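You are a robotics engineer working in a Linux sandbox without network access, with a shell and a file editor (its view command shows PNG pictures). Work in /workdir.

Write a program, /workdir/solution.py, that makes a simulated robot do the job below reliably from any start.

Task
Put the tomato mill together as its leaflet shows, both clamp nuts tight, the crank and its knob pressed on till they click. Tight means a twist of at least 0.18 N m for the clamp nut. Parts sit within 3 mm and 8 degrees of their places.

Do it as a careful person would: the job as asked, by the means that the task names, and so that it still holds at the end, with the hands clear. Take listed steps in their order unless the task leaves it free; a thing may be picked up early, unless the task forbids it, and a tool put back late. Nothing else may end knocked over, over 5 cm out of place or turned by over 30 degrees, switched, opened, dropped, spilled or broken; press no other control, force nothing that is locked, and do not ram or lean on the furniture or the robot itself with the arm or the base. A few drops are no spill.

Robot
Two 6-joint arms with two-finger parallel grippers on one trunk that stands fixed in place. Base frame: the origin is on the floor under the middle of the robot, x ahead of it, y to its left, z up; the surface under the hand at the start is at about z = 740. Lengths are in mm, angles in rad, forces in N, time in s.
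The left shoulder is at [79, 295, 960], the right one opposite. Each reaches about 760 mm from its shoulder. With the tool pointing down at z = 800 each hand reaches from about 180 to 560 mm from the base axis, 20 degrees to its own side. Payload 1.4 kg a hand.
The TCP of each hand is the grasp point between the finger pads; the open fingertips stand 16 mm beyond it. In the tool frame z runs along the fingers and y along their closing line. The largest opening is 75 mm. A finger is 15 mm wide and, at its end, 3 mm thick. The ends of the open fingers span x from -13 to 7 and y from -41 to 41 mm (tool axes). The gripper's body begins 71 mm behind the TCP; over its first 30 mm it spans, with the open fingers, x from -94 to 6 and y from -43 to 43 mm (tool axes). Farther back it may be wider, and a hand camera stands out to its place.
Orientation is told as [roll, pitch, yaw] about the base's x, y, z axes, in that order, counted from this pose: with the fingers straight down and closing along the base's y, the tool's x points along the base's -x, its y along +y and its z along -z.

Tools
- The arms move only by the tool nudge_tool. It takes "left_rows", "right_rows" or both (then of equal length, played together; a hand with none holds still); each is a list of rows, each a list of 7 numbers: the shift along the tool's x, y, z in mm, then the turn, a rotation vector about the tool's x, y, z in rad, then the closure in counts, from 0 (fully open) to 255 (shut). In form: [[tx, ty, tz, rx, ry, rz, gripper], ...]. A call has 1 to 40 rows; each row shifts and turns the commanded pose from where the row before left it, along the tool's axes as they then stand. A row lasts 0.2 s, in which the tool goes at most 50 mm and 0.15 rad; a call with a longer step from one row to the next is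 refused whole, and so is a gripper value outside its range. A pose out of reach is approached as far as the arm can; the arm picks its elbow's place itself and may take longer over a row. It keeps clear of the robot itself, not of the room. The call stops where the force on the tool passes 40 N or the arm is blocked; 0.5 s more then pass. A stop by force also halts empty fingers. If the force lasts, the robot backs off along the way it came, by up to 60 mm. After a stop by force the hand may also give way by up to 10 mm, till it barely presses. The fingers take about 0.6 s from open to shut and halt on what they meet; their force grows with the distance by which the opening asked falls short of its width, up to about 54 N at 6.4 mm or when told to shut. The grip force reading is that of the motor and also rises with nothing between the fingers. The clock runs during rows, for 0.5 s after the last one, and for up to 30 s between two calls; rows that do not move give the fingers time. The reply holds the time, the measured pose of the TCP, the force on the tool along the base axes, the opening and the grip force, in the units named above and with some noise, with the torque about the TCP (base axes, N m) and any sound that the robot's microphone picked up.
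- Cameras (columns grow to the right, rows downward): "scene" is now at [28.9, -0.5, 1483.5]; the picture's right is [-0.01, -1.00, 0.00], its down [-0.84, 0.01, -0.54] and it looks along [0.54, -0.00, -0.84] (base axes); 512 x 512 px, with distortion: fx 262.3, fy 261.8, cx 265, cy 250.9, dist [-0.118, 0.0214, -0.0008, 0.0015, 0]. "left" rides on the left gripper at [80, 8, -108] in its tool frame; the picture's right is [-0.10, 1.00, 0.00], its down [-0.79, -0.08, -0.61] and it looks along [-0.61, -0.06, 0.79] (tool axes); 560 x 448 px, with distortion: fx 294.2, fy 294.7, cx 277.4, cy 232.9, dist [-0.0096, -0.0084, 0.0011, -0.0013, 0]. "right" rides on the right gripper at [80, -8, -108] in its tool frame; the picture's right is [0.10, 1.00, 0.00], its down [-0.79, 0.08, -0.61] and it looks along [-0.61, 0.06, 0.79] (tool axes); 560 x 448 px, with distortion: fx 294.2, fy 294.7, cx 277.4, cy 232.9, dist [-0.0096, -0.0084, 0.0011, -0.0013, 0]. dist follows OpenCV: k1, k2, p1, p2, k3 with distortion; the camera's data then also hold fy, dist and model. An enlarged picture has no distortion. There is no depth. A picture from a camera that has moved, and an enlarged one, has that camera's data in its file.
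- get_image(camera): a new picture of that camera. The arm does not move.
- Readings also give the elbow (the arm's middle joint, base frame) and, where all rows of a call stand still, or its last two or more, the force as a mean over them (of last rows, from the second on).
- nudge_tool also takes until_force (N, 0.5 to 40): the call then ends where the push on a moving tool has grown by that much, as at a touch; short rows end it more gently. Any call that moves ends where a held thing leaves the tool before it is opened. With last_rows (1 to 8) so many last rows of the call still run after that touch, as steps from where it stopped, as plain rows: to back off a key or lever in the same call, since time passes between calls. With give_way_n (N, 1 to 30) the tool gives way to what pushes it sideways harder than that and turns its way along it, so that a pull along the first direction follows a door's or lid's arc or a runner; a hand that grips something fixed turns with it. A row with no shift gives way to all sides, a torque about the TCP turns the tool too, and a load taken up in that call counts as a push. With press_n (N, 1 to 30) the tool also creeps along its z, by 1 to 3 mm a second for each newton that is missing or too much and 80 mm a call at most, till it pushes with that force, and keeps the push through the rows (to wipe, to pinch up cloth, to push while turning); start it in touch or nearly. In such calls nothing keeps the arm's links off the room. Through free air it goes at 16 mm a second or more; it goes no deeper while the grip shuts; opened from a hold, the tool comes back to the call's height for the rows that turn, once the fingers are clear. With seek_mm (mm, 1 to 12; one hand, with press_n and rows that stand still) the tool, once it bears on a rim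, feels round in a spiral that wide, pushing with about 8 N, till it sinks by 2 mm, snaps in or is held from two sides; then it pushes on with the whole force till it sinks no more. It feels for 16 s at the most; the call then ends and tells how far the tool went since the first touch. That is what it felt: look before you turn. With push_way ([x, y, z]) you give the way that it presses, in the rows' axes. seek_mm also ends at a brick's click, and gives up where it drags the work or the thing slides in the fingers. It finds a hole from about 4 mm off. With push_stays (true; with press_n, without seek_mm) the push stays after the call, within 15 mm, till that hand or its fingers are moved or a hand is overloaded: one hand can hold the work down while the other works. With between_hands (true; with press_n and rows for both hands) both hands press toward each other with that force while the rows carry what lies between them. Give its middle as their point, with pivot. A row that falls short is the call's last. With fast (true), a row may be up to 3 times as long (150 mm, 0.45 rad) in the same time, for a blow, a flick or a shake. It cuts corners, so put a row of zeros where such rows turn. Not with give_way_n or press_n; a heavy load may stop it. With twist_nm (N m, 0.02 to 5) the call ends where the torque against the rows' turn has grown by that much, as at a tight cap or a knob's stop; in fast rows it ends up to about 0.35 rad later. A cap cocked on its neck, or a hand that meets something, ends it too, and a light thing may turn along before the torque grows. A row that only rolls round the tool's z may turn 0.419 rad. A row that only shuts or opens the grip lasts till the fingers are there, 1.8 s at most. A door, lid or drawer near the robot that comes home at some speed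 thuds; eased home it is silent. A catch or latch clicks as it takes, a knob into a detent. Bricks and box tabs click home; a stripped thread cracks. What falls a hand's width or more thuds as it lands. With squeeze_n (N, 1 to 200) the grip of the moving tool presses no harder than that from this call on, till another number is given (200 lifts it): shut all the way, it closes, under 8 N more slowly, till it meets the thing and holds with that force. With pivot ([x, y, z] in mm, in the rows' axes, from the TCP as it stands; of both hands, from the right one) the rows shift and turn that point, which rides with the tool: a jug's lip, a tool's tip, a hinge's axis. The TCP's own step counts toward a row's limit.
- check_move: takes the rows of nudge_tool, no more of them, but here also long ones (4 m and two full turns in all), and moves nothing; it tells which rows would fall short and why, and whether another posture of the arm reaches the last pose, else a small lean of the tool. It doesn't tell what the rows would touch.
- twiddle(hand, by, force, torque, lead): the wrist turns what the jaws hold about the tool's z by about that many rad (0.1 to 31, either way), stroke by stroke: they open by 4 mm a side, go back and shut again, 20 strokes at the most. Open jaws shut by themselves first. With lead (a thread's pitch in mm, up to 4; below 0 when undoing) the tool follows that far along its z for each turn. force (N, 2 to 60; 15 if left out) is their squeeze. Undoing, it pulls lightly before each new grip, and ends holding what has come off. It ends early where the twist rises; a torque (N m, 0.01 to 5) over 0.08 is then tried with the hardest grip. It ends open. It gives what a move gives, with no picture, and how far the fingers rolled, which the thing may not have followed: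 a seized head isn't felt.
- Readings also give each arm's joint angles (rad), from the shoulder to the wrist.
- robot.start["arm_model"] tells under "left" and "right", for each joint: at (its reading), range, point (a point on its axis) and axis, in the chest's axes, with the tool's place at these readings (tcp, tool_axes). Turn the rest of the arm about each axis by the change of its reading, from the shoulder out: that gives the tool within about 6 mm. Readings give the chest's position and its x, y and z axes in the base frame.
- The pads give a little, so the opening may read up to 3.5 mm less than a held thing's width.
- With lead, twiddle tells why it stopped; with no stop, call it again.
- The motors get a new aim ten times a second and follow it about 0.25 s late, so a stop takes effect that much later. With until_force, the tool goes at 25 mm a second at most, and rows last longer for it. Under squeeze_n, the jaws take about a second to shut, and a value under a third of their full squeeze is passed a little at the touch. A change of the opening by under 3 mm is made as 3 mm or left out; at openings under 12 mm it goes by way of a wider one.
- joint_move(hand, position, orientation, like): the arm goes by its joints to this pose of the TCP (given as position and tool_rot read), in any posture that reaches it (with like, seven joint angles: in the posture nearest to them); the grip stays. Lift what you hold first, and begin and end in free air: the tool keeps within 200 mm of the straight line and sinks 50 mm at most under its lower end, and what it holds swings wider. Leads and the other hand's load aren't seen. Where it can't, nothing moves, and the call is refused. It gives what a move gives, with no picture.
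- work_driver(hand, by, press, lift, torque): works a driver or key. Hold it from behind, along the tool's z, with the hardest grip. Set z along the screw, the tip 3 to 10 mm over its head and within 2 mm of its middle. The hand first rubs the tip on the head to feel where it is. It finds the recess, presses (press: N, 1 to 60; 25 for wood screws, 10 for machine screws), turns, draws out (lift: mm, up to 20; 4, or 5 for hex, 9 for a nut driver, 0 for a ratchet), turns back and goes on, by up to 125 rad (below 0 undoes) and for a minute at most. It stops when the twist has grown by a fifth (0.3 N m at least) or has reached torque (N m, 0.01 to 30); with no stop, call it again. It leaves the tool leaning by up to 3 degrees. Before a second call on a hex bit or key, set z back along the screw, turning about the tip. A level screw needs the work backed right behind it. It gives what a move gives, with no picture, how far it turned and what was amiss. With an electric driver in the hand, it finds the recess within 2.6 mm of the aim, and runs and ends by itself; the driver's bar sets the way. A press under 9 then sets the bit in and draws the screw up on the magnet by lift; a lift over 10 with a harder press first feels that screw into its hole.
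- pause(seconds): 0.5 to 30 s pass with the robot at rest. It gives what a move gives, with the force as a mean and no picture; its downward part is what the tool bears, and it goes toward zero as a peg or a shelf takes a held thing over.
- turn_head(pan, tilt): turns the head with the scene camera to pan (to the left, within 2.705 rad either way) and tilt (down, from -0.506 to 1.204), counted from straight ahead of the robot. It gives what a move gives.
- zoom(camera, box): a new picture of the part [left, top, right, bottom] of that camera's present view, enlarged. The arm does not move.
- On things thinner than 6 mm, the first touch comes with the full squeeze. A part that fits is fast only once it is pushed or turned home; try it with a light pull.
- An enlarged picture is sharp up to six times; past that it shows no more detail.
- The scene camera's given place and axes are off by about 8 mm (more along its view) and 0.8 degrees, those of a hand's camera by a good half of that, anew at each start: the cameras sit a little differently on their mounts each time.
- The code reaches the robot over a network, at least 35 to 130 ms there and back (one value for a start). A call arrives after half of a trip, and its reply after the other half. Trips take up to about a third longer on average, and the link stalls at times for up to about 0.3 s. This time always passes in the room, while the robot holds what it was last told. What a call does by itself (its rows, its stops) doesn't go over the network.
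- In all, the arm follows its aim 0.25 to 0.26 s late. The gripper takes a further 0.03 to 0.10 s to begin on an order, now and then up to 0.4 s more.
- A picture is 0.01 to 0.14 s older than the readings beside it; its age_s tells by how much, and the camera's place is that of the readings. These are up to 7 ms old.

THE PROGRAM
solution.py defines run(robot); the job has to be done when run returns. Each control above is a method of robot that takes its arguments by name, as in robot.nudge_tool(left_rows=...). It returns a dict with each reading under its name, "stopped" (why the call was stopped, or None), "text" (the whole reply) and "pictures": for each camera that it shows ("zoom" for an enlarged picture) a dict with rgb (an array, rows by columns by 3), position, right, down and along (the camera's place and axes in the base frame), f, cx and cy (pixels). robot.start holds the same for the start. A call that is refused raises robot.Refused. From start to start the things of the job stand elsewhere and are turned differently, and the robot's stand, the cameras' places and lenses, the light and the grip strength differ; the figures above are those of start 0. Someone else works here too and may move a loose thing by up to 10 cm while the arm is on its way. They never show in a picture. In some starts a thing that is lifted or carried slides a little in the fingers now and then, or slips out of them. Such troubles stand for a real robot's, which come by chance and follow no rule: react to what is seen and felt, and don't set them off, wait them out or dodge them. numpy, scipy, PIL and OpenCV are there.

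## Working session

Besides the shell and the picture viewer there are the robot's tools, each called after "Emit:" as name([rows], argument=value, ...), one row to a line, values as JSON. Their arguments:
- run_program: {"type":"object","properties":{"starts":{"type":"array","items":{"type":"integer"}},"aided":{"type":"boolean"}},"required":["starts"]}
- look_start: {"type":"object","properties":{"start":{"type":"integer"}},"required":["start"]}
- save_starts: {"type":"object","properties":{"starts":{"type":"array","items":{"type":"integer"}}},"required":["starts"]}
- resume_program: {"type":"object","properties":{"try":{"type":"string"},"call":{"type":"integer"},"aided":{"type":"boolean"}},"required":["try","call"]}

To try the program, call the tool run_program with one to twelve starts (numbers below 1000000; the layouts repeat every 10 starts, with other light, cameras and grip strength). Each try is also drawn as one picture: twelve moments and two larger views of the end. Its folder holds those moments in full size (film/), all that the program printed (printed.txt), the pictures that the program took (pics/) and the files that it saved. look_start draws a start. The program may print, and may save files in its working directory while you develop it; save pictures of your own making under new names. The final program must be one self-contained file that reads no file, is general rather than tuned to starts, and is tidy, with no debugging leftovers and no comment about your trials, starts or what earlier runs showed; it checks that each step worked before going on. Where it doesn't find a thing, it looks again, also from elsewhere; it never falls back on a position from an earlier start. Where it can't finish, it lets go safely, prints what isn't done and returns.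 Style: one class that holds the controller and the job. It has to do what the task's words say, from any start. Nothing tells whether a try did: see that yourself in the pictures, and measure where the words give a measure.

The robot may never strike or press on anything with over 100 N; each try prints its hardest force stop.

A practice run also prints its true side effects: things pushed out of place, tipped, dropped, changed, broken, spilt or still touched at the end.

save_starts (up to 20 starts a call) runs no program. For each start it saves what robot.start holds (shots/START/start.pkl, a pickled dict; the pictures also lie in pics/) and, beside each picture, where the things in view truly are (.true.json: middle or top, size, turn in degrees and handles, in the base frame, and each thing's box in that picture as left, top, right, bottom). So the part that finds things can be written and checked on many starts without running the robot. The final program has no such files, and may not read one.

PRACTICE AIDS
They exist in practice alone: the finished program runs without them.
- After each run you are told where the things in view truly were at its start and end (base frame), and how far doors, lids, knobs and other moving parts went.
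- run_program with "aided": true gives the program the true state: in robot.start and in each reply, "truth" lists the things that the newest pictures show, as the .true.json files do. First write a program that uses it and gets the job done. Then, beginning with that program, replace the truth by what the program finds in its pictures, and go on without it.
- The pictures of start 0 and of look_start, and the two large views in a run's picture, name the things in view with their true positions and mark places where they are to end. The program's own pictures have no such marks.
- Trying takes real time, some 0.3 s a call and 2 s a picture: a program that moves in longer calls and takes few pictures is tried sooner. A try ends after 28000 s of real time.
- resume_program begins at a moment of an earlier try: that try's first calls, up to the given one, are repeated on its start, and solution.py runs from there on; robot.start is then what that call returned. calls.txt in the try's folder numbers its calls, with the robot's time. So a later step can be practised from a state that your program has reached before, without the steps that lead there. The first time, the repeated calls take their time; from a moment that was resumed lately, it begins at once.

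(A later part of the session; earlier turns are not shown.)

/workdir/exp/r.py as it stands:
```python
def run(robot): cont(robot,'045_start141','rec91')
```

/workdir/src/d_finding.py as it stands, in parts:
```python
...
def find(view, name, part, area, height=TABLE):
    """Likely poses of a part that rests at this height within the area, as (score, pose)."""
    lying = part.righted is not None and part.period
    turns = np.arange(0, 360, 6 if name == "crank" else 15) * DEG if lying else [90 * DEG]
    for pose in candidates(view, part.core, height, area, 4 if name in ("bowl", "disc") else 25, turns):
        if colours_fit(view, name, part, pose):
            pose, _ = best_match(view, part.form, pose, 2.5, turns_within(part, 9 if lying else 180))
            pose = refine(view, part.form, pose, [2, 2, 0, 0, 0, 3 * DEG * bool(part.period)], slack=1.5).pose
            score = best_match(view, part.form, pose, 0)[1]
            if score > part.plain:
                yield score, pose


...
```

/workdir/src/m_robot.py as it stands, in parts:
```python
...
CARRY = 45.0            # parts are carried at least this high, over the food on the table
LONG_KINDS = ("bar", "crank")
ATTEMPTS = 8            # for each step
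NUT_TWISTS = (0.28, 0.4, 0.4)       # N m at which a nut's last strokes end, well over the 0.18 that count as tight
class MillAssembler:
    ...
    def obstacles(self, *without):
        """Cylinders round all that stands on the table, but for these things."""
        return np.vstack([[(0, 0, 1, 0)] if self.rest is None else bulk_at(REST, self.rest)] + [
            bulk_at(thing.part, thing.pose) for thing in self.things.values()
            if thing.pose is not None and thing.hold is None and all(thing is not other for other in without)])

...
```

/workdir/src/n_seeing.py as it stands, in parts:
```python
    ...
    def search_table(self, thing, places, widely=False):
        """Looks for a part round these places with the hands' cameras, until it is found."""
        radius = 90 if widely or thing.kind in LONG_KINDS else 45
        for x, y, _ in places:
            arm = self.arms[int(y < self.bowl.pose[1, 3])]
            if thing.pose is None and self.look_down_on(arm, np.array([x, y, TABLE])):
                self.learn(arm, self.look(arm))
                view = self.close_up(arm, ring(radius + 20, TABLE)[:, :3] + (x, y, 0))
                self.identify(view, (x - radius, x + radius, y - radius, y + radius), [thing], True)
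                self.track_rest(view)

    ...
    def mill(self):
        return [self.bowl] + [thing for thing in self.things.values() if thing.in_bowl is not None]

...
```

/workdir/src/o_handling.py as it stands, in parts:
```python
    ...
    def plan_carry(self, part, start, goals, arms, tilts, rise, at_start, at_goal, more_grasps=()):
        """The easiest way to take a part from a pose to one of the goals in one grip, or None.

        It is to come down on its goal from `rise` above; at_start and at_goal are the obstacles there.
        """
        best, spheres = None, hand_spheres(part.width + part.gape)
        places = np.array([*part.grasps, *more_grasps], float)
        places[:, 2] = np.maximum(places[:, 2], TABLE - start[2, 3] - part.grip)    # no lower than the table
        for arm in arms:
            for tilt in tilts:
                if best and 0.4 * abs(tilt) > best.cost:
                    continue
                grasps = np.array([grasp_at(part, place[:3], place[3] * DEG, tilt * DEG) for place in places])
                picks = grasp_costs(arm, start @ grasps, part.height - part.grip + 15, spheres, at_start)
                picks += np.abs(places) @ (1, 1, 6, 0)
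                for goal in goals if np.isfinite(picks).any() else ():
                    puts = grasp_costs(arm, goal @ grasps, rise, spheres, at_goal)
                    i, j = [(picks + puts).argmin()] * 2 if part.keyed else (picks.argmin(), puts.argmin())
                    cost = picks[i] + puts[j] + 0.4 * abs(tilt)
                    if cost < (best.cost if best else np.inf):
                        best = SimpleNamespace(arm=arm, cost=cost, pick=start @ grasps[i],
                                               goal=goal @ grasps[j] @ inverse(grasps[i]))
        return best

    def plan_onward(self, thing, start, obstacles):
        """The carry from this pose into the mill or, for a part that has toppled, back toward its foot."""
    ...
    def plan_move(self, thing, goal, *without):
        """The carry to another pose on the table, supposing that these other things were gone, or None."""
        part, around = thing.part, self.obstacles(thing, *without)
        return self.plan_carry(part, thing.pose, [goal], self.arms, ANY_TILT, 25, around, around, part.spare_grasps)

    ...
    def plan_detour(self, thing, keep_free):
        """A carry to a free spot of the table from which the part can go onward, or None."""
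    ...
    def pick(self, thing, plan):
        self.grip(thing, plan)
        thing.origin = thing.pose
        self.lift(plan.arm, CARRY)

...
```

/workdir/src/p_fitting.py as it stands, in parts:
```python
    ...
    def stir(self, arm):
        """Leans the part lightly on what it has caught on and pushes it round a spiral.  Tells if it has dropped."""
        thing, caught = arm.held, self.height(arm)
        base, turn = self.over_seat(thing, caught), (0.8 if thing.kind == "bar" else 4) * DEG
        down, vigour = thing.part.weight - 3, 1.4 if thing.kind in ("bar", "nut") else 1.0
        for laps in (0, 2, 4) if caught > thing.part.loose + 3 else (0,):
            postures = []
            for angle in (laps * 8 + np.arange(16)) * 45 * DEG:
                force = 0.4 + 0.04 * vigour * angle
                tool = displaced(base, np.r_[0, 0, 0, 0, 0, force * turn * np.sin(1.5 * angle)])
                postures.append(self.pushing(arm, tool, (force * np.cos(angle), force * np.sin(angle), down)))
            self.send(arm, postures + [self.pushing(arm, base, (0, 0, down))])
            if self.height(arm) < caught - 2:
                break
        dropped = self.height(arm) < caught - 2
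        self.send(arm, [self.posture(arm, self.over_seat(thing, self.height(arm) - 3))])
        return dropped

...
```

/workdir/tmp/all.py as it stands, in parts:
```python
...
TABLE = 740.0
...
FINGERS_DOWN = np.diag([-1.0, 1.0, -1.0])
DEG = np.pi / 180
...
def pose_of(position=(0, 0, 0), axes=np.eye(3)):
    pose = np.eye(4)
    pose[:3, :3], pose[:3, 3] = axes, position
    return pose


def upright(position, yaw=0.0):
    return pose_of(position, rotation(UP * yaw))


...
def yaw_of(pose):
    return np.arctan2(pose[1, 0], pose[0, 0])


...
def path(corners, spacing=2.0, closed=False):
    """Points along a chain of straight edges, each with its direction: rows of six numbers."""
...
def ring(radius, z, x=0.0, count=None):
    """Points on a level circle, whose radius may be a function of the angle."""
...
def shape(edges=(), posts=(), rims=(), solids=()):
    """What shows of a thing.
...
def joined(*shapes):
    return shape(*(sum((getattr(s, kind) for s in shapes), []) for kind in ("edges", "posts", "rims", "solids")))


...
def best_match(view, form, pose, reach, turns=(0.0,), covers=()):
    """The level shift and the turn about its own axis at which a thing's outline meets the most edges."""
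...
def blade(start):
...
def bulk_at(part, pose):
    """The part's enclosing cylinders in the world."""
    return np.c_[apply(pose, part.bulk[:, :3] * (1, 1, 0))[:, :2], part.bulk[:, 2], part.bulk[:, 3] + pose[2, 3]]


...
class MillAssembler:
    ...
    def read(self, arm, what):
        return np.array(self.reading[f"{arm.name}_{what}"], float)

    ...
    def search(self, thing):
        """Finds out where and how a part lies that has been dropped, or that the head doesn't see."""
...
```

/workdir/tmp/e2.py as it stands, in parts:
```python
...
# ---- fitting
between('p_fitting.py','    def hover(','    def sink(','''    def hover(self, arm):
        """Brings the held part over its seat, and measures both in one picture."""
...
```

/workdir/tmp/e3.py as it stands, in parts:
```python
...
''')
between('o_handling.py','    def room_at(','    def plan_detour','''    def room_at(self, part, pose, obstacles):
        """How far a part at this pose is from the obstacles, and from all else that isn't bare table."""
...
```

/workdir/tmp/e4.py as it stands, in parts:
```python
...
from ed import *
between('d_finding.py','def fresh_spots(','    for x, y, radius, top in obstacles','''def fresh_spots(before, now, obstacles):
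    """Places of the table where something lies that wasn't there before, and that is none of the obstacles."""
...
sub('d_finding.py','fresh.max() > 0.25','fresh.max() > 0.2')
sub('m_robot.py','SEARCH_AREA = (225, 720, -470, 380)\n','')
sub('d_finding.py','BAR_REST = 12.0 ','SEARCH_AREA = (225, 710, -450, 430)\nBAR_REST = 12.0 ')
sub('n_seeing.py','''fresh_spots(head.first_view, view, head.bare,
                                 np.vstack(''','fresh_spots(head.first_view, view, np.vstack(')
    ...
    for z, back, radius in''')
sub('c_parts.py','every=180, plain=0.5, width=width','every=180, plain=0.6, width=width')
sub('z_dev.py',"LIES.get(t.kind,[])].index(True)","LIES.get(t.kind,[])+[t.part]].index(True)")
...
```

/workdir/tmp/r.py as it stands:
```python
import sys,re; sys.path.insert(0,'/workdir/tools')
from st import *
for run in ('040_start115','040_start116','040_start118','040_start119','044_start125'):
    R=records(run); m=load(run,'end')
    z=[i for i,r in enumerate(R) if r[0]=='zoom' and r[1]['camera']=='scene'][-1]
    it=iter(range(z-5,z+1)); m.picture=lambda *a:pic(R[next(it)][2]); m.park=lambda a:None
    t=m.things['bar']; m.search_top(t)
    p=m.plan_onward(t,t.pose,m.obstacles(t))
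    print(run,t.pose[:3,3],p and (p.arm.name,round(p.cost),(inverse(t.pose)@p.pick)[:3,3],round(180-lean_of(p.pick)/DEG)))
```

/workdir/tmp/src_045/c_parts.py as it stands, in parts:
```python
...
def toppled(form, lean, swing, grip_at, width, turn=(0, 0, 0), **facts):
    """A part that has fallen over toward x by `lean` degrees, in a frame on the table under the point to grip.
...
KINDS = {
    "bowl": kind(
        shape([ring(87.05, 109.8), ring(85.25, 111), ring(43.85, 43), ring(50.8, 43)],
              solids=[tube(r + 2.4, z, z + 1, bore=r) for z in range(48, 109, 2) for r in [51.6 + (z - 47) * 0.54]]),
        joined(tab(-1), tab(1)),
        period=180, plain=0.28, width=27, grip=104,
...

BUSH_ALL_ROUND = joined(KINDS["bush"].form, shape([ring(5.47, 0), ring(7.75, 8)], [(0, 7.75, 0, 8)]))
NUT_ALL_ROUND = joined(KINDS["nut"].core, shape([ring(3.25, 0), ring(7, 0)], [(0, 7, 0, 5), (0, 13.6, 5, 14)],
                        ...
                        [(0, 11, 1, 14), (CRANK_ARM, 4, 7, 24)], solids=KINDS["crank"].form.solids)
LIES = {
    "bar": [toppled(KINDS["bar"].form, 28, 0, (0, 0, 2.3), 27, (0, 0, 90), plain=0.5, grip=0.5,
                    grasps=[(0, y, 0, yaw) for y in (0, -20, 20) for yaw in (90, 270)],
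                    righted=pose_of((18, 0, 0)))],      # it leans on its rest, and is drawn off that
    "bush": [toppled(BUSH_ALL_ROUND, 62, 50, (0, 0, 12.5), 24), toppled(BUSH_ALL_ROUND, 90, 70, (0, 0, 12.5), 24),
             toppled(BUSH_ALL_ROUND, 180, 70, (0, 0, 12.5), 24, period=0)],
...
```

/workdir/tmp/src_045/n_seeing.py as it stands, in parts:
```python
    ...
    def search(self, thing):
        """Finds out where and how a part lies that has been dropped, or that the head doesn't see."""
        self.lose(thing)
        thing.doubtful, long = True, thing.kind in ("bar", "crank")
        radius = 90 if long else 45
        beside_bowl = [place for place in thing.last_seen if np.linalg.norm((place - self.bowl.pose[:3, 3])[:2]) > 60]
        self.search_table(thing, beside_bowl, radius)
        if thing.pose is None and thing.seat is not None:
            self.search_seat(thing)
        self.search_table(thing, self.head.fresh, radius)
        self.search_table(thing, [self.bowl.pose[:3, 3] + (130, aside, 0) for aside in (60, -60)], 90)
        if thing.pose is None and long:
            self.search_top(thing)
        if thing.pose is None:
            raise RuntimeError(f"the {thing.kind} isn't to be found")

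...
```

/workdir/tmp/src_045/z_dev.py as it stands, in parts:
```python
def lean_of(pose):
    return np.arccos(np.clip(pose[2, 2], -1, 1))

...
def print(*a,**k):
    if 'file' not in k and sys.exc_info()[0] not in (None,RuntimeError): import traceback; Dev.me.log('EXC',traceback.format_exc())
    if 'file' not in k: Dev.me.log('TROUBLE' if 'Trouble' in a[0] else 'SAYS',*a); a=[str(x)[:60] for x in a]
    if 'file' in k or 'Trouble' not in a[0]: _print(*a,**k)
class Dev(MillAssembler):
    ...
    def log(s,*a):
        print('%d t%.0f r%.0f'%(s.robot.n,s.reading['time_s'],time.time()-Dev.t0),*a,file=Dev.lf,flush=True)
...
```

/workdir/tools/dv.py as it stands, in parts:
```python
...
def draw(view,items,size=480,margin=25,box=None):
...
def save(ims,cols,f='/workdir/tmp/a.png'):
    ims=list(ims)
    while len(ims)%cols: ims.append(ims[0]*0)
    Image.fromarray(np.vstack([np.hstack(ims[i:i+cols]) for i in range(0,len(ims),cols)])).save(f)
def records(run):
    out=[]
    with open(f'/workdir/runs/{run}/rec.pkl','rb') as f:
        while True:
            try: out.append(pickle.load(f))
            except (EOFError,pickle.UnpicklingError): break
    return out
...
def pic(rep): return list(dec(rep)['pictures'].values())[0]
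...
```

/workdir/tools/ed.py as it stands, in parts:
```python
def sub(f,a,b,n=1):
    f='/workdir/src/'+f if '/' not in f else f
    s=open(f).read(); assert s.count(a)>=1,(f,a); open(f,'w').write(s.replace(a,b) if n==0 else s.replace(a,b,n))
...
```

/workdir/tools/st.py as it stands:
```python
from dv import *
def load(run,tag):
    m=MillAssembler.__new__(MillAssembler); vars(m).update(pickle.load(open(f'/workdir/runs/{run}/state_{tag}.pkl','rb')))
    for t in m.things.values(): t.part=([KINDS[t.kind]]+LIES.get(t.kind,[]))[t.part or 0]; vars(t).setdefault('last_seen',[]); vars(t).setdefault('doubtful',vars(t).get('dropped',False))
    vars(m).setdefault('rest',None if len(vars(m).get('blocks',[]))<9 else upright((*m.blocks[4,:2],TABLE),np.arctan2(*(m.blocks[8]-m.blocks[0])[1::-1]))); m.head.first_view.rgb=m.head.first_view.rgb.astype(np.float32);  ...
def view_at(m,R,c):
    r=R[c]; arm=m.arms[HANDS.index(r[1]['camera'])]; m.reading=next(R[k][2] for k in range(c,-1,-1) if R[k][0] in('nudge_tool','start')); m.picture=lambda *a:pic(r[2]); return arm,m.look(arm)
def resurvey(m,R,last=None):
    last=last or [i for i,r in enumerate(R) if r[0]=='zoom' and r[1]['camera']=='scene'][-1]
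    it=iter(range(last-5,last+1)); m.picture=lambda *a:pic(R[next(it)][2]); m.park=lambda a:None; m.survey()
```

```bash
cd /workdir && cat tools/dv.py; cat > tmp/p.py <<'EOF'
import sys; sys.path.insert(0,'/workdir/tools')
from st import *
R=records('047_start142')
ims=[cv2.resize(np.asarray(pic(R[c][2])['rgb']),(500,450)) for c in (218,222,229,233,241,255)]
cv2.imwrite('/workdir/tmp/a.png',np.vstack([np.hstack(ims[:3]),np.hstack(ims[3:])])[...,::-1])
EOF
python3 tmp/p.py
```

```text
import glob, pickle, sys, json, time
import numpy as np, cv2
from PIL import Image
np.set_printoptions(precision=2, suppress=True, linewidth=200)
_s=''.join(open(_f).read() for _f in sorted(glob.glob('/workdir/src/[a-y]_*.py'))); open('/workdir/tmp/all.py','w').write(_s); exec(compile(_s,'/workdir/tmp/all.py','exec'))
def draw(view,items,size=480,margin=25,box=None):
    P=[project(view,outline(f,p,view.pose[:3,3],c[0] if c else ())[0]) for f,p,*c in items]
    if box is None:
        A=np.vstack(P); H,W=view.clear.shape; A=A[(A>0).all(1)&(A<[W,H]).all(1)]
        if not len(A): A=np.array([[0,0],[W,H]])
        lo,hi=A.min(0)-margin,A.max(0)+margin
    else: lo,hi=np.array(box[:2],float),np.array(box[2:],float)
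    k=size/(hi-lo).max(); o=(lo+hi)/2-size/2/k
    im=cv2.warpAffine(np.clip(view.rgb,0,255).astype(np.uint8),np.array([[k,0,-o[0]*k],[0,k,-o[1]*k]]),(size,size),flags=cv2.INTER_CUBIC)
    for p,col in zip(P,[(0,255,0),(0,120,255),(255,255,0),(255,0,255),(0,255,255)]*5):
        for u in (p-o)*k:
            if np.abs(u).max()<1e4: cv2.circle(im,(int(u[0]*16),int(u[1]*16)),10,col,-1,cv2.LINE_AA,4)
    return im
def label(im,t):
    cv2.putText(im,t,(3,13),0,.42,(0,0,0),3); cv2.putText(im,t,(3,13),0,.42,(255,255,0),1); return im
def save(ims,cols,f='/workdir/tmp/a.png'):
    ims=list(ims)
    while len(ims)%cols: ims.append(ims[0]*0)
    Image.fromarray(np.vstack([np.hstack(ims[i:i+cols]) for i in range(0,len(ims),cols)])).save(f)
def records(run):
    out=[]
    with open(f'/workdir/runs/{run}/rec.pkl','rb') as f:
        while True:
            try: out.append(pickle.load(f))
            except (EOFError,pickle.UnpicklingError): break
    return out
def dec(rep):
    return dict(rep,pictures={k:dict(v,rgb=cv2.imdecode(v['rgb'],1)) for k,v in rep['pictures'].items()})
def pic(rep): return list(dec(rep)['pictures'].values())[0]
def truth_poses(T):
    out=[]
    for t in T:
        n=t['name'].split()[-1]
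        if n not in KINDS: continue
        a=t['yaw']*DEG; d=np.array([np.cos(a),np.sin(a),0]); c=np.array([*t['centre'][:2],t['foot_top_z'][0]])
        if n=='crank': c=c-28.3*d
        if n=='bowl': c=c+51*d; a+=np.pi/2
        out.append((n,upright(c,a)))
    return out
def lean_of(pose):
    return np.arccos(np.clip(pose[2, 2], -1, 1))
```

View /workdir/tmp/a.png

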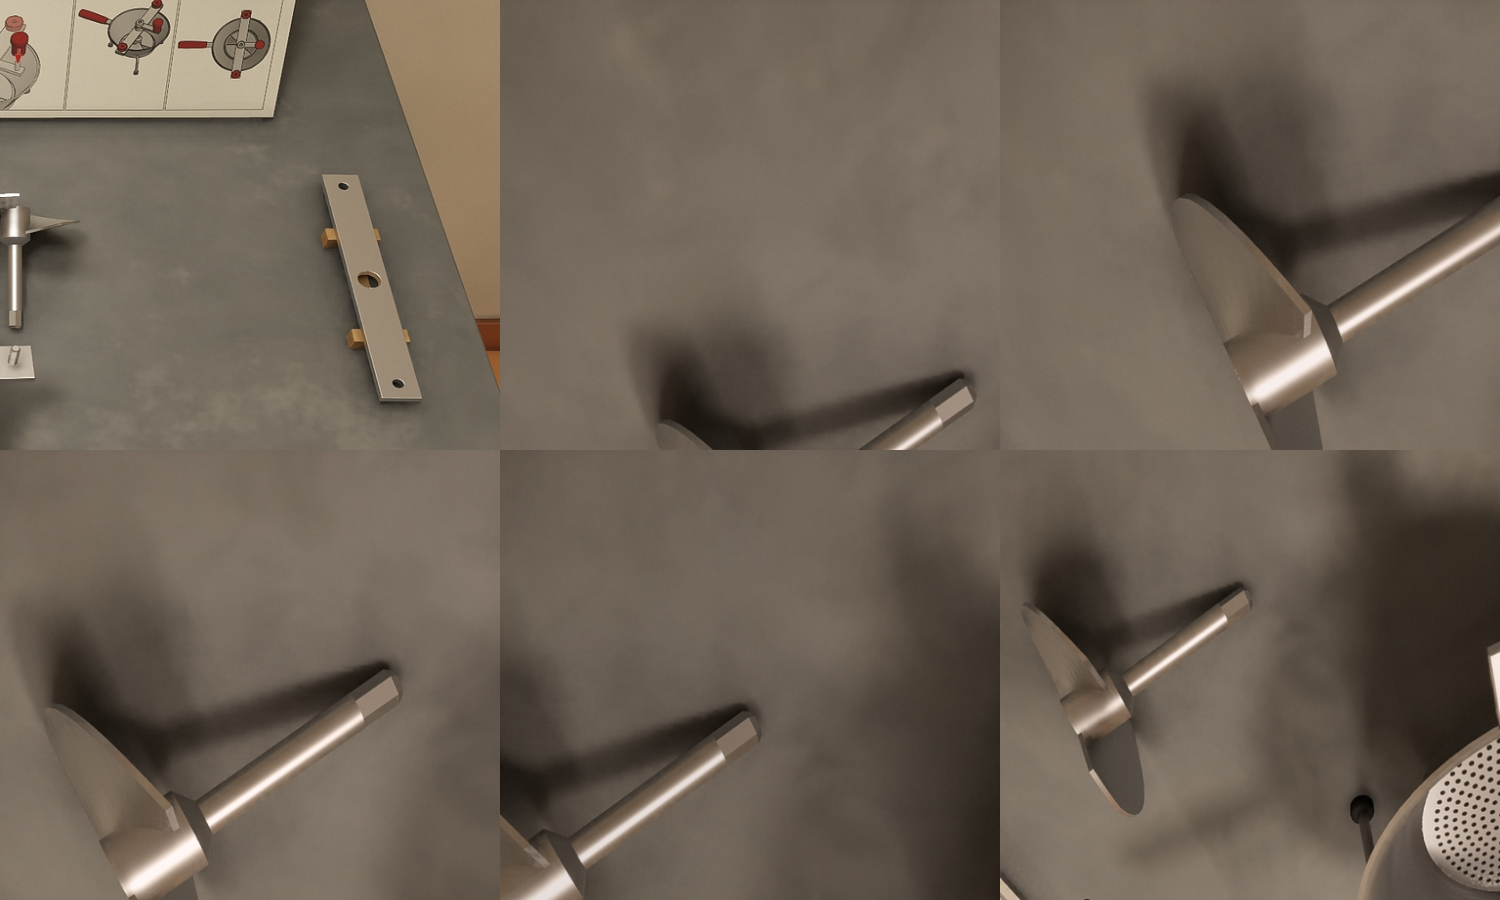

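```bash
cd /workdir && W=135 tools/l 047_start149 196 404 | grep "SUNK\|STIR\|AIM\|fit \|hold ch\|TRUTH\|mv17" | cut -c1-135 | awk 'NR<=48 || /^3[5-9]|^40/'; W=150 tools/l 047_start145 506 519 | tail -9
```

```text
203 t340 fit track_mill [401.1 -1.9 740.7] y-0.4 l0.0 share 0.48 n585
204 t340 fit bush [4.6 0.1 24.7] y99.7 l165.5 share 0.77 n102
204 t340 hold change [-0.29 0.05 -1.95 -0.16 -0.36 -0.00]
204 t340 fit hover [401.6 -1.5 883.7] y-0.0 l0.0 share 0.67 n41
204 t340 fit hover [402.3 -1.9 883.7] y0.0 l0.0 share 0.55 n134
207 t343 fit take_aim [401.5 -0.0 850.2] y0.0 l0.0 share 0.64 n87
207 t343 AIM change [-0.16 1.45] height 37.8
220 t354 SUNK bush height 8.5 miss [0.3 0.9 -8.5 0.3 -0.0 -0.1]
221 t358 mv17 l [400.1 1.2 883.7] y-38.6 l14.6 lag [-3.2 4.7 -9.8] F [0.1 0.9 4.4] Fm [] w 22.1 
222 t362 mv17 l [401.3 1.3 884.3] y-38.4 l14.7 lag [-4.4 4.7 -10.4] F [2.9 -4.0 4.8] Fm [] w 22.1 
223 t366 mv17 l [400.2 0.4 883.6] y-38.2 l14.8 lag [-3.3 5.5 -9.7] F [-1.3 1.8 1.2] Fm [] w 22.1 
224 t367 STIR 3 False height 8.8
226 t368 fit take_aim [402.8 1.5 850.2] y0.0 l0.0 share 0.54 n51
226 t368 AIM change [0.50 0.26] height 13.2
230 t371 SUNK bush height 8.7 miss [0.8 1.0 -8.7 0.4 -0.0 0.0]
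231 t375 mv17 l [400.7 1.5 883.7] y-38.3 l14.6 lag [-3.3 4.7 -9.5] F [-0.7 0.1 5.4] Fm [] w 22.1 
232 t379 mv17 l [400.3 0.1 884.2] y-38.3 l14.9 lag [-2.9 6.1 -10.1] F [2.2 -1.8 4.7] Fm [] w 22.1 
233 t384 mv17 l [401.4 0.5 883.7] y-38.3 l15.1 lag [-4.0 5.7 -9.6] F [1.2 -0.1 4.0] Fm [] w 22.1 
234 t384 STIR 3 False height 8.6
236 t385 fit take_aim [403.7 1.0 850.2] y0.0 l0.0 share 0.54 n56
236 t385 AIM change [1.07 -1.91] height 14.9
240 t389 SUNK bush height 8.5 miss [1.5 -0.1 -8.5 0.1 -0.1 0.0]
241 t393 mv17 l [401.2 0.8 884.0] y-38.3 l14.5 lag [-2.8 3.5 -10.1] F [0.3 -0.4 4.4] Fm [] w 22.1 
242 t397 mv17 l [401.8 -0.1 883.7] y-38.4 l14.5 lag [-3.3 4.4 -9.9] F [-2.0 1.5 2.7] Fm [] w 22.1 
243 t401 mv17 l [402.2 -0.2 883.9] y-38.4 l14.8 lag [-3.7 4.5 -10.1] F [1.5 -1.0 3.1] Fm [] w 22.1 
244 t402 STIR 3 False height 8.9
247 t405 fit track_mill [401.8 -1.2 740.7] y0.4 l0.0 share 0.43 n569
248 t405 fit bush [4.6 0.1 24.7] y99.7 l165.6 share 0.79 n102
248 t405 hold change [-0.01 0.01 0.02 -0.09 -0.07 -0.00]
248 t405 fit hover [405.4 1.6 883.7] y-0.0 l0.0 share 0.52 n41
248 t405 fit hover [403.4 0.3 883.7] y0.0 l0.0 share 0.60 n139
251 t408 fit take_aim [405.8 2.6 850.2] y0.0 l0.0 share 0.67 n86
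251 t408 AIM change [1.35 2.17] height 37.1
260 t415 SUNK bush height 33.7 miss [-0.2 0.1 -33.7 0.5 0.4 0.1]
261 t419 mv17 l [404.6 3.8 908.8] y-38.0 l14.5 lag [-2.7 4.2 -9.8] F [0.0 1.0 3.5] Fm [] w 22.1 
262 t423 mv17 l [405.2 2.4 909.4] y-38.2 l14.9 lag [-3.4 5.6 -10.4] F [2.5 -2.9 4.4] Fm [] w 22.1 
263 t427 mv17 l [403.6 4.7 908.7] y-38.0 l14.1 lag [-1.8 3.4 -9.7] F [-2.1 1.4 3.5] Fm [] w 22.1 
264 t428 STIR 3 False height 34.2
266 t429 fit take_aim [406.1 2.4 850.2] y0.0 l0.0 share 0.67 n91
266 t429 AIM change [-2.11 -1.64] height 42.0
277 t438 SUNK bush height 34.1 miss [-0.5 0.8 -34.1 0.5 0.5 -0.0]
278 t442 mv17 l [403.4 2.3 909.1] y-38.2 l14.7 lag [-3.7 4.2 -9.6] F [1.9 -1.2 4.5] Fm [] w 22.1 
279 t446 mv17 l [399.4 3.0 897.4] y-37.8 l12.7 lag [0.4 3.4 2.0] F [2.7 -3.1 0.3] Fm [] w 22.1 
280 t447 STIR 2 True height 18.1
284 t450 SUNK bush height 8.9 miss [0.9 0.4 -8.9 0.2 -0.0 0.1]
285 t455 mv17 l [400.1 1.2 884.1] y-38.0 l14.5 lag [-2.8 4.4 -9.7] F [1.0 -0.5 3.4] Fm [] w 22.1 
286 t459 mv17 l [401.3 1.0 884.0] y-38.2 l14.5 lag [-4.0 4.6 -9.6] F [0.3 0.6 1.8] Fm [] w 22.1 
287 t463 mv17 l [401.6 0.1 884.3] y-37.8 l15.1 lag [-4.2 5.5 -10.0] F [2.9 -1.3 5.6] Fm [] w 22.1 
350 t558 mv17 l [401.5 -0.6 883.7] y-37.3 l14.5 lag [-2.1 7.2 -9.9] F [0.2 0.9 1.2] Fm [] w 21.8 
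351 t559 STIR 3 False height 8.6
353 t561 TRUTH bowl [458 4] y-177 t0 z[740 870]; disc [408 1] y135 t0 z[783 806]; paddle [408 1] y-5 t0 z[786 883]; bar [409 2] y93 t0 
357 t567 fit bush [4.6 0.1 24.5] y99.7 l165.7 share 0.83 n98
357 t567 hold change [-0.01 0.01 -0.13 0.09 -0.10 0.00]
372 t604 fit bush [383.1 166.9 740.0] y90.0 l0.0 share 0.84 n123
380 t615 fit track_mill [400.8 -2.0 740.7] y0.1 l0.0 share 0.39 n547
381 t615 fit bush [6.3 0.1 24.1] y99.6 l165.1 share 0.80 n99
381 t615 hold change [0.40 0.09 -1.74 -0.42 -0.06 0.00]
381 t615 fit hover [403.1 -1.5 883.7] y-0.0 l0.0 share 0.44 n41
381 t615 fit hover [401.0 -3.0 883.7] y-0.0 l0.0 share 0.61 n135
384 t618 fit take_aim [400.6 -1.5 850.2] y-0.0 l0.0 share 0.73 n86
384 t618 AIM change [-1.60 1.13] height 37.9
392 t624 SUNK bush height 20.0 miss [-0.4 0.4 -20.0 0.7 0.7 0.1]
393 t628 mv17 l [398.4 0.3 884.7] y-38.0 l13.8 lag [-3.1 2.5 0.5] F [3.8 -2.2 0.9] Fm [] w 21.8 
394 t629 STIR 1 True height 9.5
395 t630 SUNK bush height 8.9 miss [1.9 -0.4 -8.9 -0.1 0.2 0.1]
396 t634 mv17 l [401.3 1.0 884.0] y-38.0 l14.6 lag [-4.3 2.9 -9.9] F [1.9 -1.6 4.5] Fm [] w 21.8 
397 t638 mv17 l [400.7 0.8 877.3] y-38.2 l14.0 lag [-3.7 3.1 -3.2] F [-0.8 1.9 0.0] Fm [] w 21.8 
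398 t639 STIR 2 True height 2.2
399 t640 SUNK bush height 2.0 miss [-1.6 0.6 -2.0 -0.0 -0.1 0.1]
404 t644 fit track_mill [401.6 -1.6 740.7] y0.4 l0.0 share 0.38 n703
404 t644 fit bush [403.7 -0.8 850.2] y42.7 l0.0 share 0.69 n99
517 t869 fit track_mill [394.1 14.3 740.7] y-0.8 l0.0 share 0.44 n1046
518 t869 fit crank [-2.9 0.1 22.8] y-178.5 l179.8 share 0.77 n174
518 t869 hold change [-3.35 0.09 -0.47 0.28 -0.08 -28.51]
518 t869 fit hover [395.1 14.4 883.7] y-0.0 l0.0 share 0.45 n41
518 t869 fit hover [394.5 13.9 883.7] y-0.0 l0.0 share 0.80 n106
518 t869 fit hover [393.7 13.1 883.7] y0.0 l0.0 share 0.85 n73
518 t869 TROUBLE Trouble: the left hand can't reach [396. 15. 933.].
519 t869 TRUTH bowl [448 15] y177 t0 z[740 870]; disc [398 18] y13 t0 z[783 806]; paddle [398 18] y176 t0 z[786 883]; bar [397 18] y87 t0 z[853 858]; 
519 t869 STATE rec519 call 519
```

```bash
cd /workdir && cp -r src tmp/src_047 && cat > tmp/e.py <<'EOF'
import sys; sys.path.insert(0,'tools')
from ed import *
sub('c_parts.py','''LIES = {
''','''LIES = {
    "paddle": [toppled(PADDLE_ALL_ROUND, 114, 70, (0, 0, 75), 10, (0, 0, 3.5), plain=0.42, grip=4)],
''')
sub('c_parts.py','''BUSH_ALL_ROUND =''','''PADDLE_ALL_ROUND = joined(KINDS["paddle"].form, shape([ring(10.95, 0)], [(0, 11, 0, 14)]))
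BUSH_ALL_ROUND =''')
sub('d_finding.py','6 if name == "crank" else 15','6 if name in ("paddle", "crank") else 15')
sub('m_robot.py','LONG_KINDS = ("bar", "crank")\n','')
sub('n_seeing.py','widely or thing.kind in LONG_KINDS','widely or thing.kind in ("paddle", "bar", "crank")')
sub('n_seeing.py','thing.kind in LONG_KINDS','thing.kind in ("bar", "crank")')
sub('o_handling.py','''        for arm in arms:
            for tilt in tilts:''','''        at_start = np.vstack([at_start, bulk_at(part, start)[part.bulk[:, 3] > part.grip + 40]])    # upturned blades
        for arm in arms:
            for tilt in tilts:''')
sub('p_fitting.py','1.4 if thing.kind in ("bar", "nut") else 1.0','1.4 if thing.kind in ("bar", "nut") or thing.catches else 1.0')
EOF
python3 tmp/e.py; cat > tmp/p.py <<'EOF'
import sys; sys.path.insert(0,'/workdir/tools')
from st import *
R=records('047_start142'); m=load('047_start142','rec256'); P=LIES['paddle'][0]; ims=[]
print(P.height,len(P.bulk),P.righted[:3,3])
for c in (228,232,236,240,254,255):
    arm,v=view_at(m,R,c); t0=time.time()
    f=sorted(find(v,'paddle',P,(441,621,-200,-20),TABLE),key=lambda x:-x[0]); t1=time.time()-t0
    g=sorted(find(v,'paddle',KINDS['paddle'],(441,621,-200,-20),TABLE),key=lambda x:-x[0])
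    print(c,R[c][0],'%.1fs'%t1,[(round(float(s),2),p[:2,3].round(1).tolist(),round(yaw_of(p)/DEG,1)) for s,p in f[:3]],'upright',[round(float(s),2) for s,p in g[:2]])
    if f: ims.append(draw(v,[(P.form,f[0][1])],400)); pose=f[0][1]
save(ims,3)
t=m.things['paddle']; t.part=P; t.pose=pose
show=lambda p:p and (p.arm.name,round(p.cost),p.pick[:3,3].round().tolist(),'tilt',round(lean_of(p.pick@pose_of(axes=FINGERS_DOWN))/DEG),'goal',p.goal[:2,3].round().tolist(),round(yaw_of(p.goal)/DEG))
print('onward',show(m.plan_onward(t,t.pose,m.obstacles(t)))); print('move',show(m.plan_move(t,t.pose)),'w/o mill',show(m.plan_move(t,t.pose,*m.mill())))
t0=time.time(); d=m.plan_detour(t,bulk_at(m.bowl.part,m.work_place)+(0,0,20,0)); print('detour',show(d),time.time()-t0)
if d: print('then',show(m.plan_onward(t,d.goal,m.obstacles(t))))
EOF
python3 tmp/p.py
```

```text
83.65475371269486 38 [11.41  0.   80.16]
228 get_image 8.1s [(0.49, [525.8, -121.6], np.float64(-180.0)), (0.49, [525.8, -121.6], np.float64(-180.0)), (0.47, [526.6, -127.0], np.float64(-177.9))] upright []
232 get_image 6.4s [(0.46, [525.8, -125.1], np.float64(-177.5)), (0.46, [525.8, -125.0], np.float64(-177.6))] upright []
236 get_image 6.5s [(0.44, [526.2, -121.9], np.float64(-179.8))] upright []
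240 get_image 5.1s [(0.47, [526.0, -125.6], np.float64(-177.4)), (0.47, [526.0, -125.7], np.float64(-177.3)), (0.47, [526.0, -125.6], np.float64(-177.4))] upright []
254 get_image 8.1s [] upright []
255 zoom 8.2s [] upright []
onward None
move None w/o mill ('right', 15, [521.0, -126.0, 761.0], 'tilt', 35, 'goal', [526.0, -126.0], -177)
detour None 0.05551028251647949
```

View /workdir/tmp/a.png

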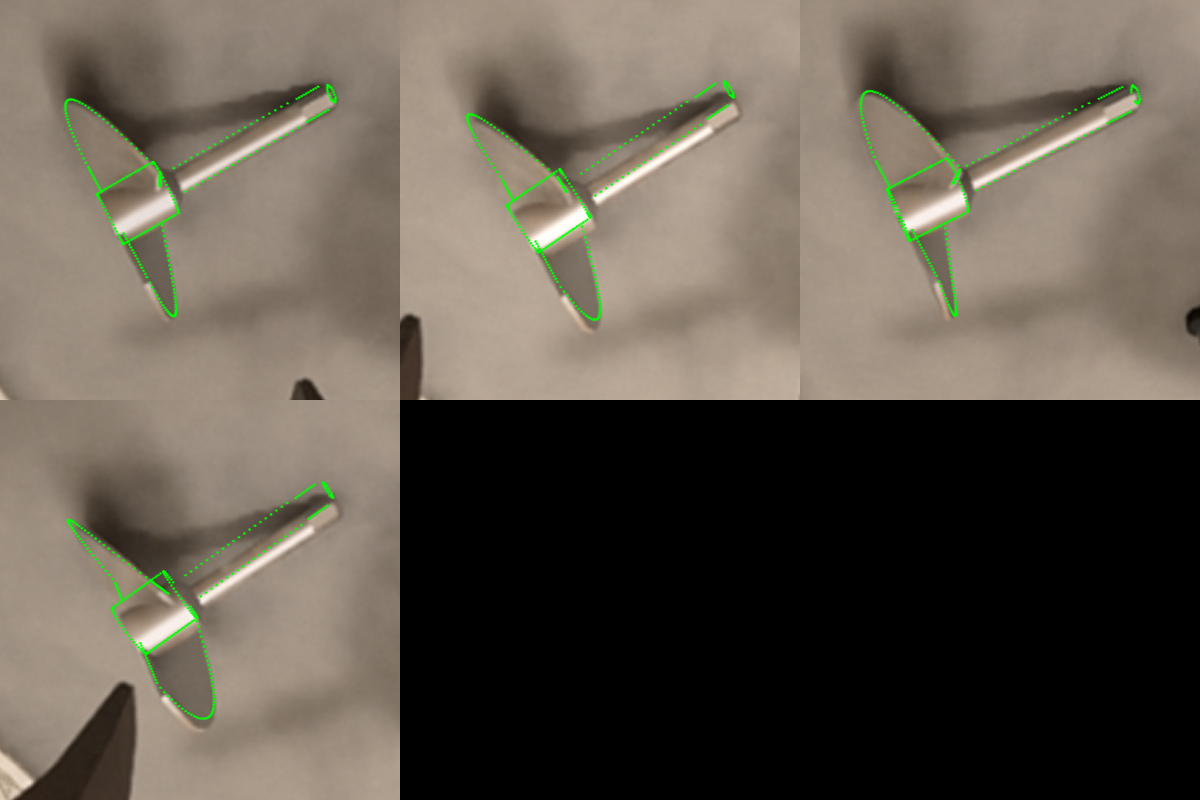

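```bash
cd /workdir && cat > tmp/p2.py <<'EOF'
import sys; sys.path.insert(0,'/workdir/tools')
from st import *
R=records('047_start142'); m=load('047_start142','rec256')
for c in (208,228,240,254,256,304,352,564):
    for t in R[c][2].get('truth',[]):
        if 'paddle' in t['name']: print(c,{k:v for k,v in t.items() if k not in('name','box','boxes')})
V=[view_at(m,R,c)[1] for c in (228,232,236,240,254,255,233)]
for roll in (-15,-8,-3,3,8,15,22,30):
  for lean in (112,114,116):
    P=toppled(PADDLE_ALL_ROUND,lean,70,(0,0,75),10,(0,0,roll))
    r=[best_match(v,P.form,upright((526,-123,TABLE),np.pi),6,np.arange(-6,6.1,1.5)*DEG) for v in V]
    xy=np.array([p[:2,3] for p,s in r]); print(roll,lean,np.array([s for p,s in r]),'%.3f'%np.mean([s for p,s in r]),xy.mean(0),xy.std(0))
EOF
python3 tmp/p2.py
```

```text
208 {'centre': [539.0, -158.0, 765.0], 'size': [92.0, 92.0, 97.0], 'yaw': 49.0, 'tilt': 115, 'foot_top_z': [699.0, 832.0]}
228 {'centre': [548.0, -127.0, 763.0], 'size': [92.0, 92.0, 97.0], 'yaw': -10.0, 'tilt': 114, 'foot_top_z': [699.0, 828.0]}
240 {'centre': [548.0, -127.0, 763.0], 'size': [92.0, 92.0, 97.0], 'yaw': -10.0, 'tilt': 114, 'foot_top_z': [699.0, 828.0]}
254 {'centre': [548.0, -127.0, 763.0], 'size': [92.0, 92.0, 97.0], 'yaw': -10.0, 'tilt': 114, 'foot_top_z': [699.0, 828.0]}
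256 {'centre': [548.0, -127.0, 763.0], 'size': [92.0, 92.0, 97.0], 'yaw': -10.0, 'tilt': 114, 'foot_top_z': [699.0, 828.0]}
304 {'centre': [548.0, -127.0, 763.0], 'size': [92.0, 92.0, 97.0], 'yaw': -10.0, 'tilt': 114, 'foot_top_z': [699.0, 828.0]}
352 {'centre': [548.0, -127.0, 763.0], 'size': [92.0, 92.0, 97.0], 'yaw': -10.0, 'tilt': 114, 'foot_top_z': [699.0, 828.0]}
564 {'centre': [548.0, -127.0, 763.0], 'size': [92.0, 92.0, 97.0], 'yaw': -10.0, 'tilt': 114, 'foot_top_z': [699.0, 828.0]}
-15 112 [0.37 0.36 0.33 0.35 0.29 0.29 0.28] 0.325 [ 524.04 -120.63] [1.03 1.17]
-15 114 [0.37 0.36 0.33 0.36 0.3  0.3  0.29] 0.331 [ 526.48 -120.3 ] [1.77 2.9 ]
-15 116 [0.36 0.38 0.36 0.34 0.33 0.33 0.32] 0.344 [ 528.11 -120.85] [1.41 2.2 ]
-8 112 [0.39 0.39 0.35 0.39 0.33 0.33 0.3 ] 0.353 [ 525.02 -124.  ] [1.2  2.34]
-8 114 [0.43 0.42 0.37 0.39 0.34 0.33 0.3 ] 0.368 [ 526.82 -122.38] [1.35 3.6 ]
-8 116 [0.4  0.42 0.36 0.39 0.36 0.33 0.32] 0.369 [ 527.76 -122.6 ] [1.21 3.17]
-3 112 [0.45 0.44 0.37 0.44 0.37 0.37 0.35] 0.399 [ 524.43 -122.39] [0.78 2.57]
-3 114 [0.46 0.45 0.42 0.44 0.38 0.43 0.36] 0.422 [ 526.48 -121.61] [0.99 3.09]
-3 116 [0.44 0.45 0.41 0.43 0.39 0.37 0.33] 0.401 [ 526.77 -121.87] [0.94 2.92]
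3 112 [0.48 0.46 0.41 0.48 0.41 0.4  0.35] 0.426 [ 524.13 -121.93] [0.94 2.1 ]
3 114 [0.5  0.46 0.43 0.47 0.39 0.47 0.43] 0.450 [ 525.73 -120.92] [0.45 2.88]
3 116 [0.45 0.44 0.42 0.44 0.39 0.43 0.34] 0.417 [ 525.99 -122.46] [0.66 3.1 ]
8 112 [0.45 0.45 0.39 0.45 0.38 0.4  0.37] 0.412 [ 523.37 -122.55] [0.75 2.73]
8 114 [0.47 0.46 0.39 0.44 0.39 0.42 0.4 ] 0.423 [ 525.14 -124.48] [0.75 3.05]
8 116 [0.43 0.43 0.4  0.43 0.37 0.41 0.37] 0.406 [ 525.99 -124.04] [0.66 3.45]
15 112 [0.42 0.43 0.42 0.44 0.35 0.37 0.36] 0.399 [ 522.47 -124.94] [1.04 1.8 ]
15 114 [0.44 0.42 0.41 0.43 0.36 0.36 0.33] 0.393 [ 523.9  -125.36] [0.73 2.17]
15 116 [0.44 0.41 0.41 0.4  0.34 0.33 0.35] 0.384 [ 525.32 -121.88] [1.02 2.04]
22 112 [0.38 0.37 0.37 0.35 0.37 0.38 0.28] 0.356 [ 521.67 -126.95] [0.88 1.68]
22 114 [0.39 0.37 0.39 0.34 0.36 0.35 0.27] 0.353 [ 522.82 -125.28] [1.28 2.5 ]
22 116 [0.42 0.39 0.43 0.35 0.33 0.36 0.36] 0.377 [ 523.77 -123.28] [1.42 2.93]
30 112 [0.31 0.34 0.3  0.25 0.33 0.29 0.26] 0.297 [ 521.28 -126.56] [0.92 1.83]
30 114 [0.34 0.34 0.33 0.28 0.29 0.32 0.26] 0.307 [ 522.2  -126.22] [0.95 1.91]
30 116 [0.38 0.34 0.36 0.29 0.3  0.32 0.3 ] 0.327 [ 522.87 -124.5 ] [1.22 2.6 ]
```

```bash
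cd /workdir; cat > tmp/p2.py <<'EOF'
import sys; sys.path.insert(0,'/workdir/tools')
from st import *
R=records('047_start142'); m=load('047_start142','rec256')
V=[view_at(m,R,c)[1] for c in (228,232,236,240,254,255,233,229)]
def form(d):
    bl=blade(0)+blade(180)
    return joined(KINDS['paddle'].form,shape([ring(10.95,0)]+([e-(0,0,d,0,0,0) for e in bl] if d else []),[(0,11,0,14)]))
for d in (0,2,3,4):
    P=toppled(form(d),114,70,(0,0,75),10,(0,0,3.5))
    r=[best_match(v,P.form,upright((526,-123,TABLE),np.pi),8,np.arange(-6,6.1,1.5)*DEG) for v in V]
    print(d,np.array([s for p,s in r]),'y',np.array([p[1,3] for p,s in r]).round(1),'yaw',np.array([yaw_of(p)/DEG%360 for p,s in r]))
    if d==3: save([draw(V[i],[(P.form,upright((526,-119.5,TABLE),178.5*DEG))],560) for i in (5,6,7)],3)
EOF
python3 tmp/p2.py
```

```text
0 [0.49 0.46 0.43 0.47 0.39 0.46 0.42 0.42] y [-121.5 -124.6 -121.6 -119.7 -125.9 -118.5 -118.1 -120.3] yaw [180. 183. 180. 180. 183. 180. 180. 180.]
2 [0.48 0.46 0.43 0.46 0.39 0.44 0.36 0.4 ] y [-121.5 -124.6 -121.6 -119.7 -120.1 -118.5 -118.1 -120.3] yaw [180. 183. 180. 180. 180. 180. 180. 180.]
3 [0.45 0.42 0.43 0.42 0.36 0.39 0.37 0.34] y [-121.5 -124.6 -121.6 -119.7 -121.6 -118.5 -118.1 -119.2] yaw [180.  183.  180.  180.  181.5 180.  180.  178.5]
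4 [0.41 0.38 0.4  0.38 0.32 0.34 0.31 0.3 ] y [-121.5 -124.6 -121.6 -119.7 -121.6 -118.5 -118.1 -120.3] yaw [180.  183.  180.  180.  181.5 180.  180.  180. ]
```

View /workdir/tmp/a.png

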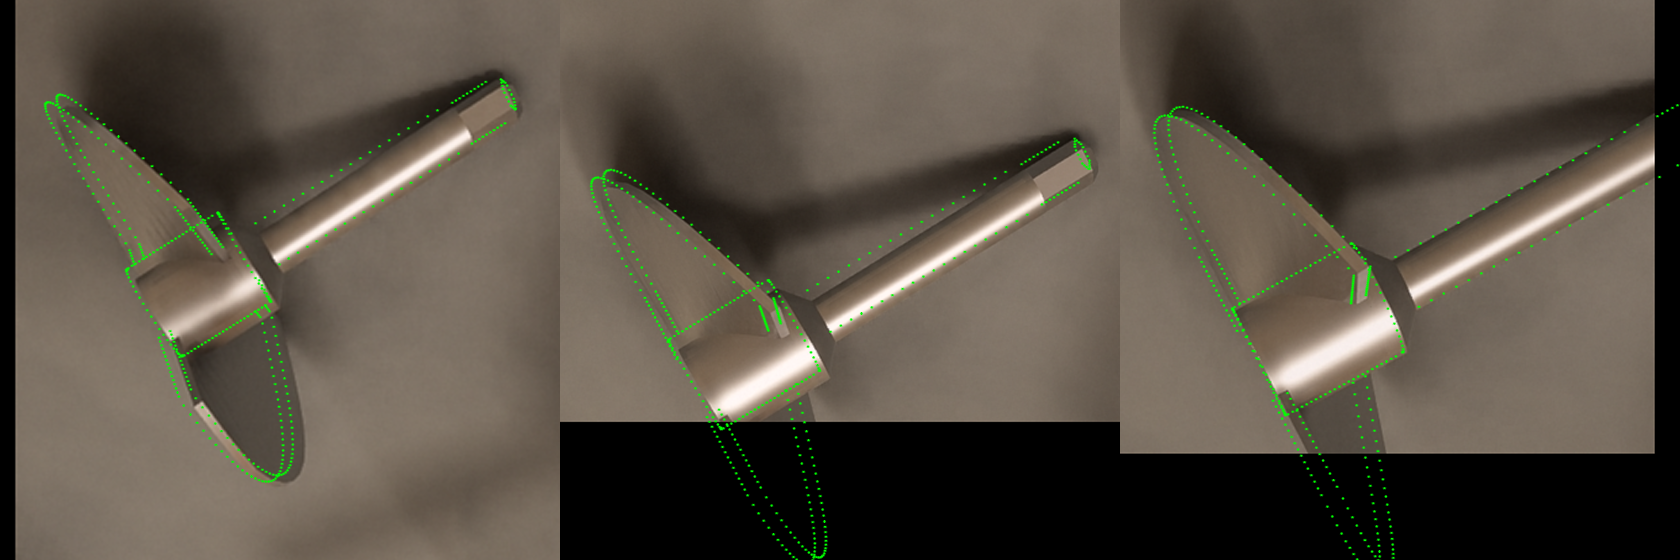

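```bash
cd /workdir && sed -i 's/(0, 0, 3.5), plain=0.42, grip=4)/(0, 0, 3.5), plain=0.36, grip=4, gape=20)/' src/c_parts.py && cat > tmp/p3.py <<'EOF'
import sys,re; sys.path.insert(0,'/workdir/tools')
from st import *
P=LIES['paddle'][0]; P.plain=0.0
for run,tag,calls in (('045_start141','rec276',(225,229,233,238,253,261,265)),('047_start146','bar',(70,111,233))):
    R=records(run); m=load(run,tag); L=open(f'/workdir/runs/{run}/log.txt').read()
    for c in calls:
        a=[float(x) for x in re.search(r'^%d .*FOUND \w+ \[([^\]]*)\]'%c,L,re.M).group(1).split()]
        v=view_at(m,R,c)[1]; print(run,c,round(max(s for s,p in find(v,'paddle',P,a,TABLE)),2))
R=records('047_start142'); m=load('047_start142','disc'); c=next(c for c in range(199,207) if R[c][0]=='get_image'); v=view_at(m,R,c)[1]; a=(510,690,-373,-193)
print('upright seen as lying',round(max(s for s,p in find(v,'paddle',P,a,TABLE)),2),'upright',round(max(s for s,p in find(v,'paddle',KINDS['paddle'],a,TABLE)),2))
EOF
python3 tmp/p3.py; echo "def run(robot): cont(robot,'047_start142','rec208',X)
class X(Dev):
    def fit(s,t):
        if t.kind in('disc','paddle'): super().fit(t)" > exp/r.py; ./build.sh exp/cont.py exp/r.py
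```

```text
045_start141 225 0.18
045_start141 229 0.16
045_start141 233 0.23
045_start141 238 0.19
045_start141 253 0.22
045_start141 261 0.18
045_start141 265 0.24
047_start146 70 0.13
047_start146 111 0.2
047_start146 233 0.25
upright seen as lying 0.29 upright 0.47
2102 solution.py
```

Emit:
resume_program(try="047_start142", call=208, aided=true)

```text
start 142: the program ran to its end; ended at 733 s after 151 calls; force stops 0; side effects: none; picture: runs/048_start142/film.png
truly, at the start (base frame, mm): tomato mill bowl middle [588.0, -84.0, 805.0], turned -86.0 degrees; sieve disc middle [398.0, -288.0, 751.0], turned 98.0 degrees; mill paddle middle [599.0, -290.0, 789.0], turned -1.0 degrees; bridge bar middle [541.0, -385.0, 754.0], turned -1.0 degrees; bearing bush middle [378.0, -44.0, 748.0], turned 45.0 degrees; clamp nut middle [309.0, -75.0, 747.0], turned 28.0 degrees; clamp nut middle [475.0, 127.0, 747.0], turned 161.0 degrees; mill crank middle [618.0, 132.0, 753.0], turned -30.0 degrees; crank knob middle [374.0, 198.0, 760.0], turned 27.0 degrees; mozzarella slice middle [460.0, 292.0, 754.0], turned 90.0 degrees; sausage slice middle [523.0, 228.0, 754.0], turned -53.0 degrees; wooden rest middle [541.0, -385.0, 746.0], turned -1.0 degrees; prep board middle [557.0, 260.0, 744.0], turned -90.0 degrees
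truly, at the end (base frame, mm): tomato mill bowl middle [433.0, 1.0, 805.0], turned -179.0 degrees; sieve disc middle [382.0, 1.0, 794.0], turned 141.0 degrees; mill paddle middle [382.0, 1.0, 834.0], turned -179.0 degrees; bridge bar middle [541.0, -385.0, 754.0], turned -1.0 degrees; bearing bush middle [285.0, 154.0, 748.0], turned 57.0 degrees; clamp nut middle [317.0, -184.0, 747.0], turned 5.0 degrees; clamp nut middle [475.0, 127.0, 747.0], turned 161.0 degrees; mill crank middle [618.0, 132.0, 753.0], turned -30.0 degrees; crank knob middle [374.0, 198.0, 760.0], turned 27.0 degrees; mozzarella slice middle [460.0, 292.0, 754.0], turned 90.0 degrees; mozzarella slice middle [457.0, 228.0, 754.0], turned -90.0 degrees; pizza base middle [557.0, 515.0, 761.0], turned -90.0 degrees; tomato half middle [526.0, 292.0, 756.0], turned 127.0 degrees; wooden rest middle [541.0, -385.0, 746.0], turned -1.0 degrees; round board middle [557.0, 515.0, 746.0], turned 90.0 degrees; sausage slice middle [523.0, 228.0, 754.0], turned -53.0 degrees
Not fitted: bar, bush, nut 1, nut 2, crank, knob.
```

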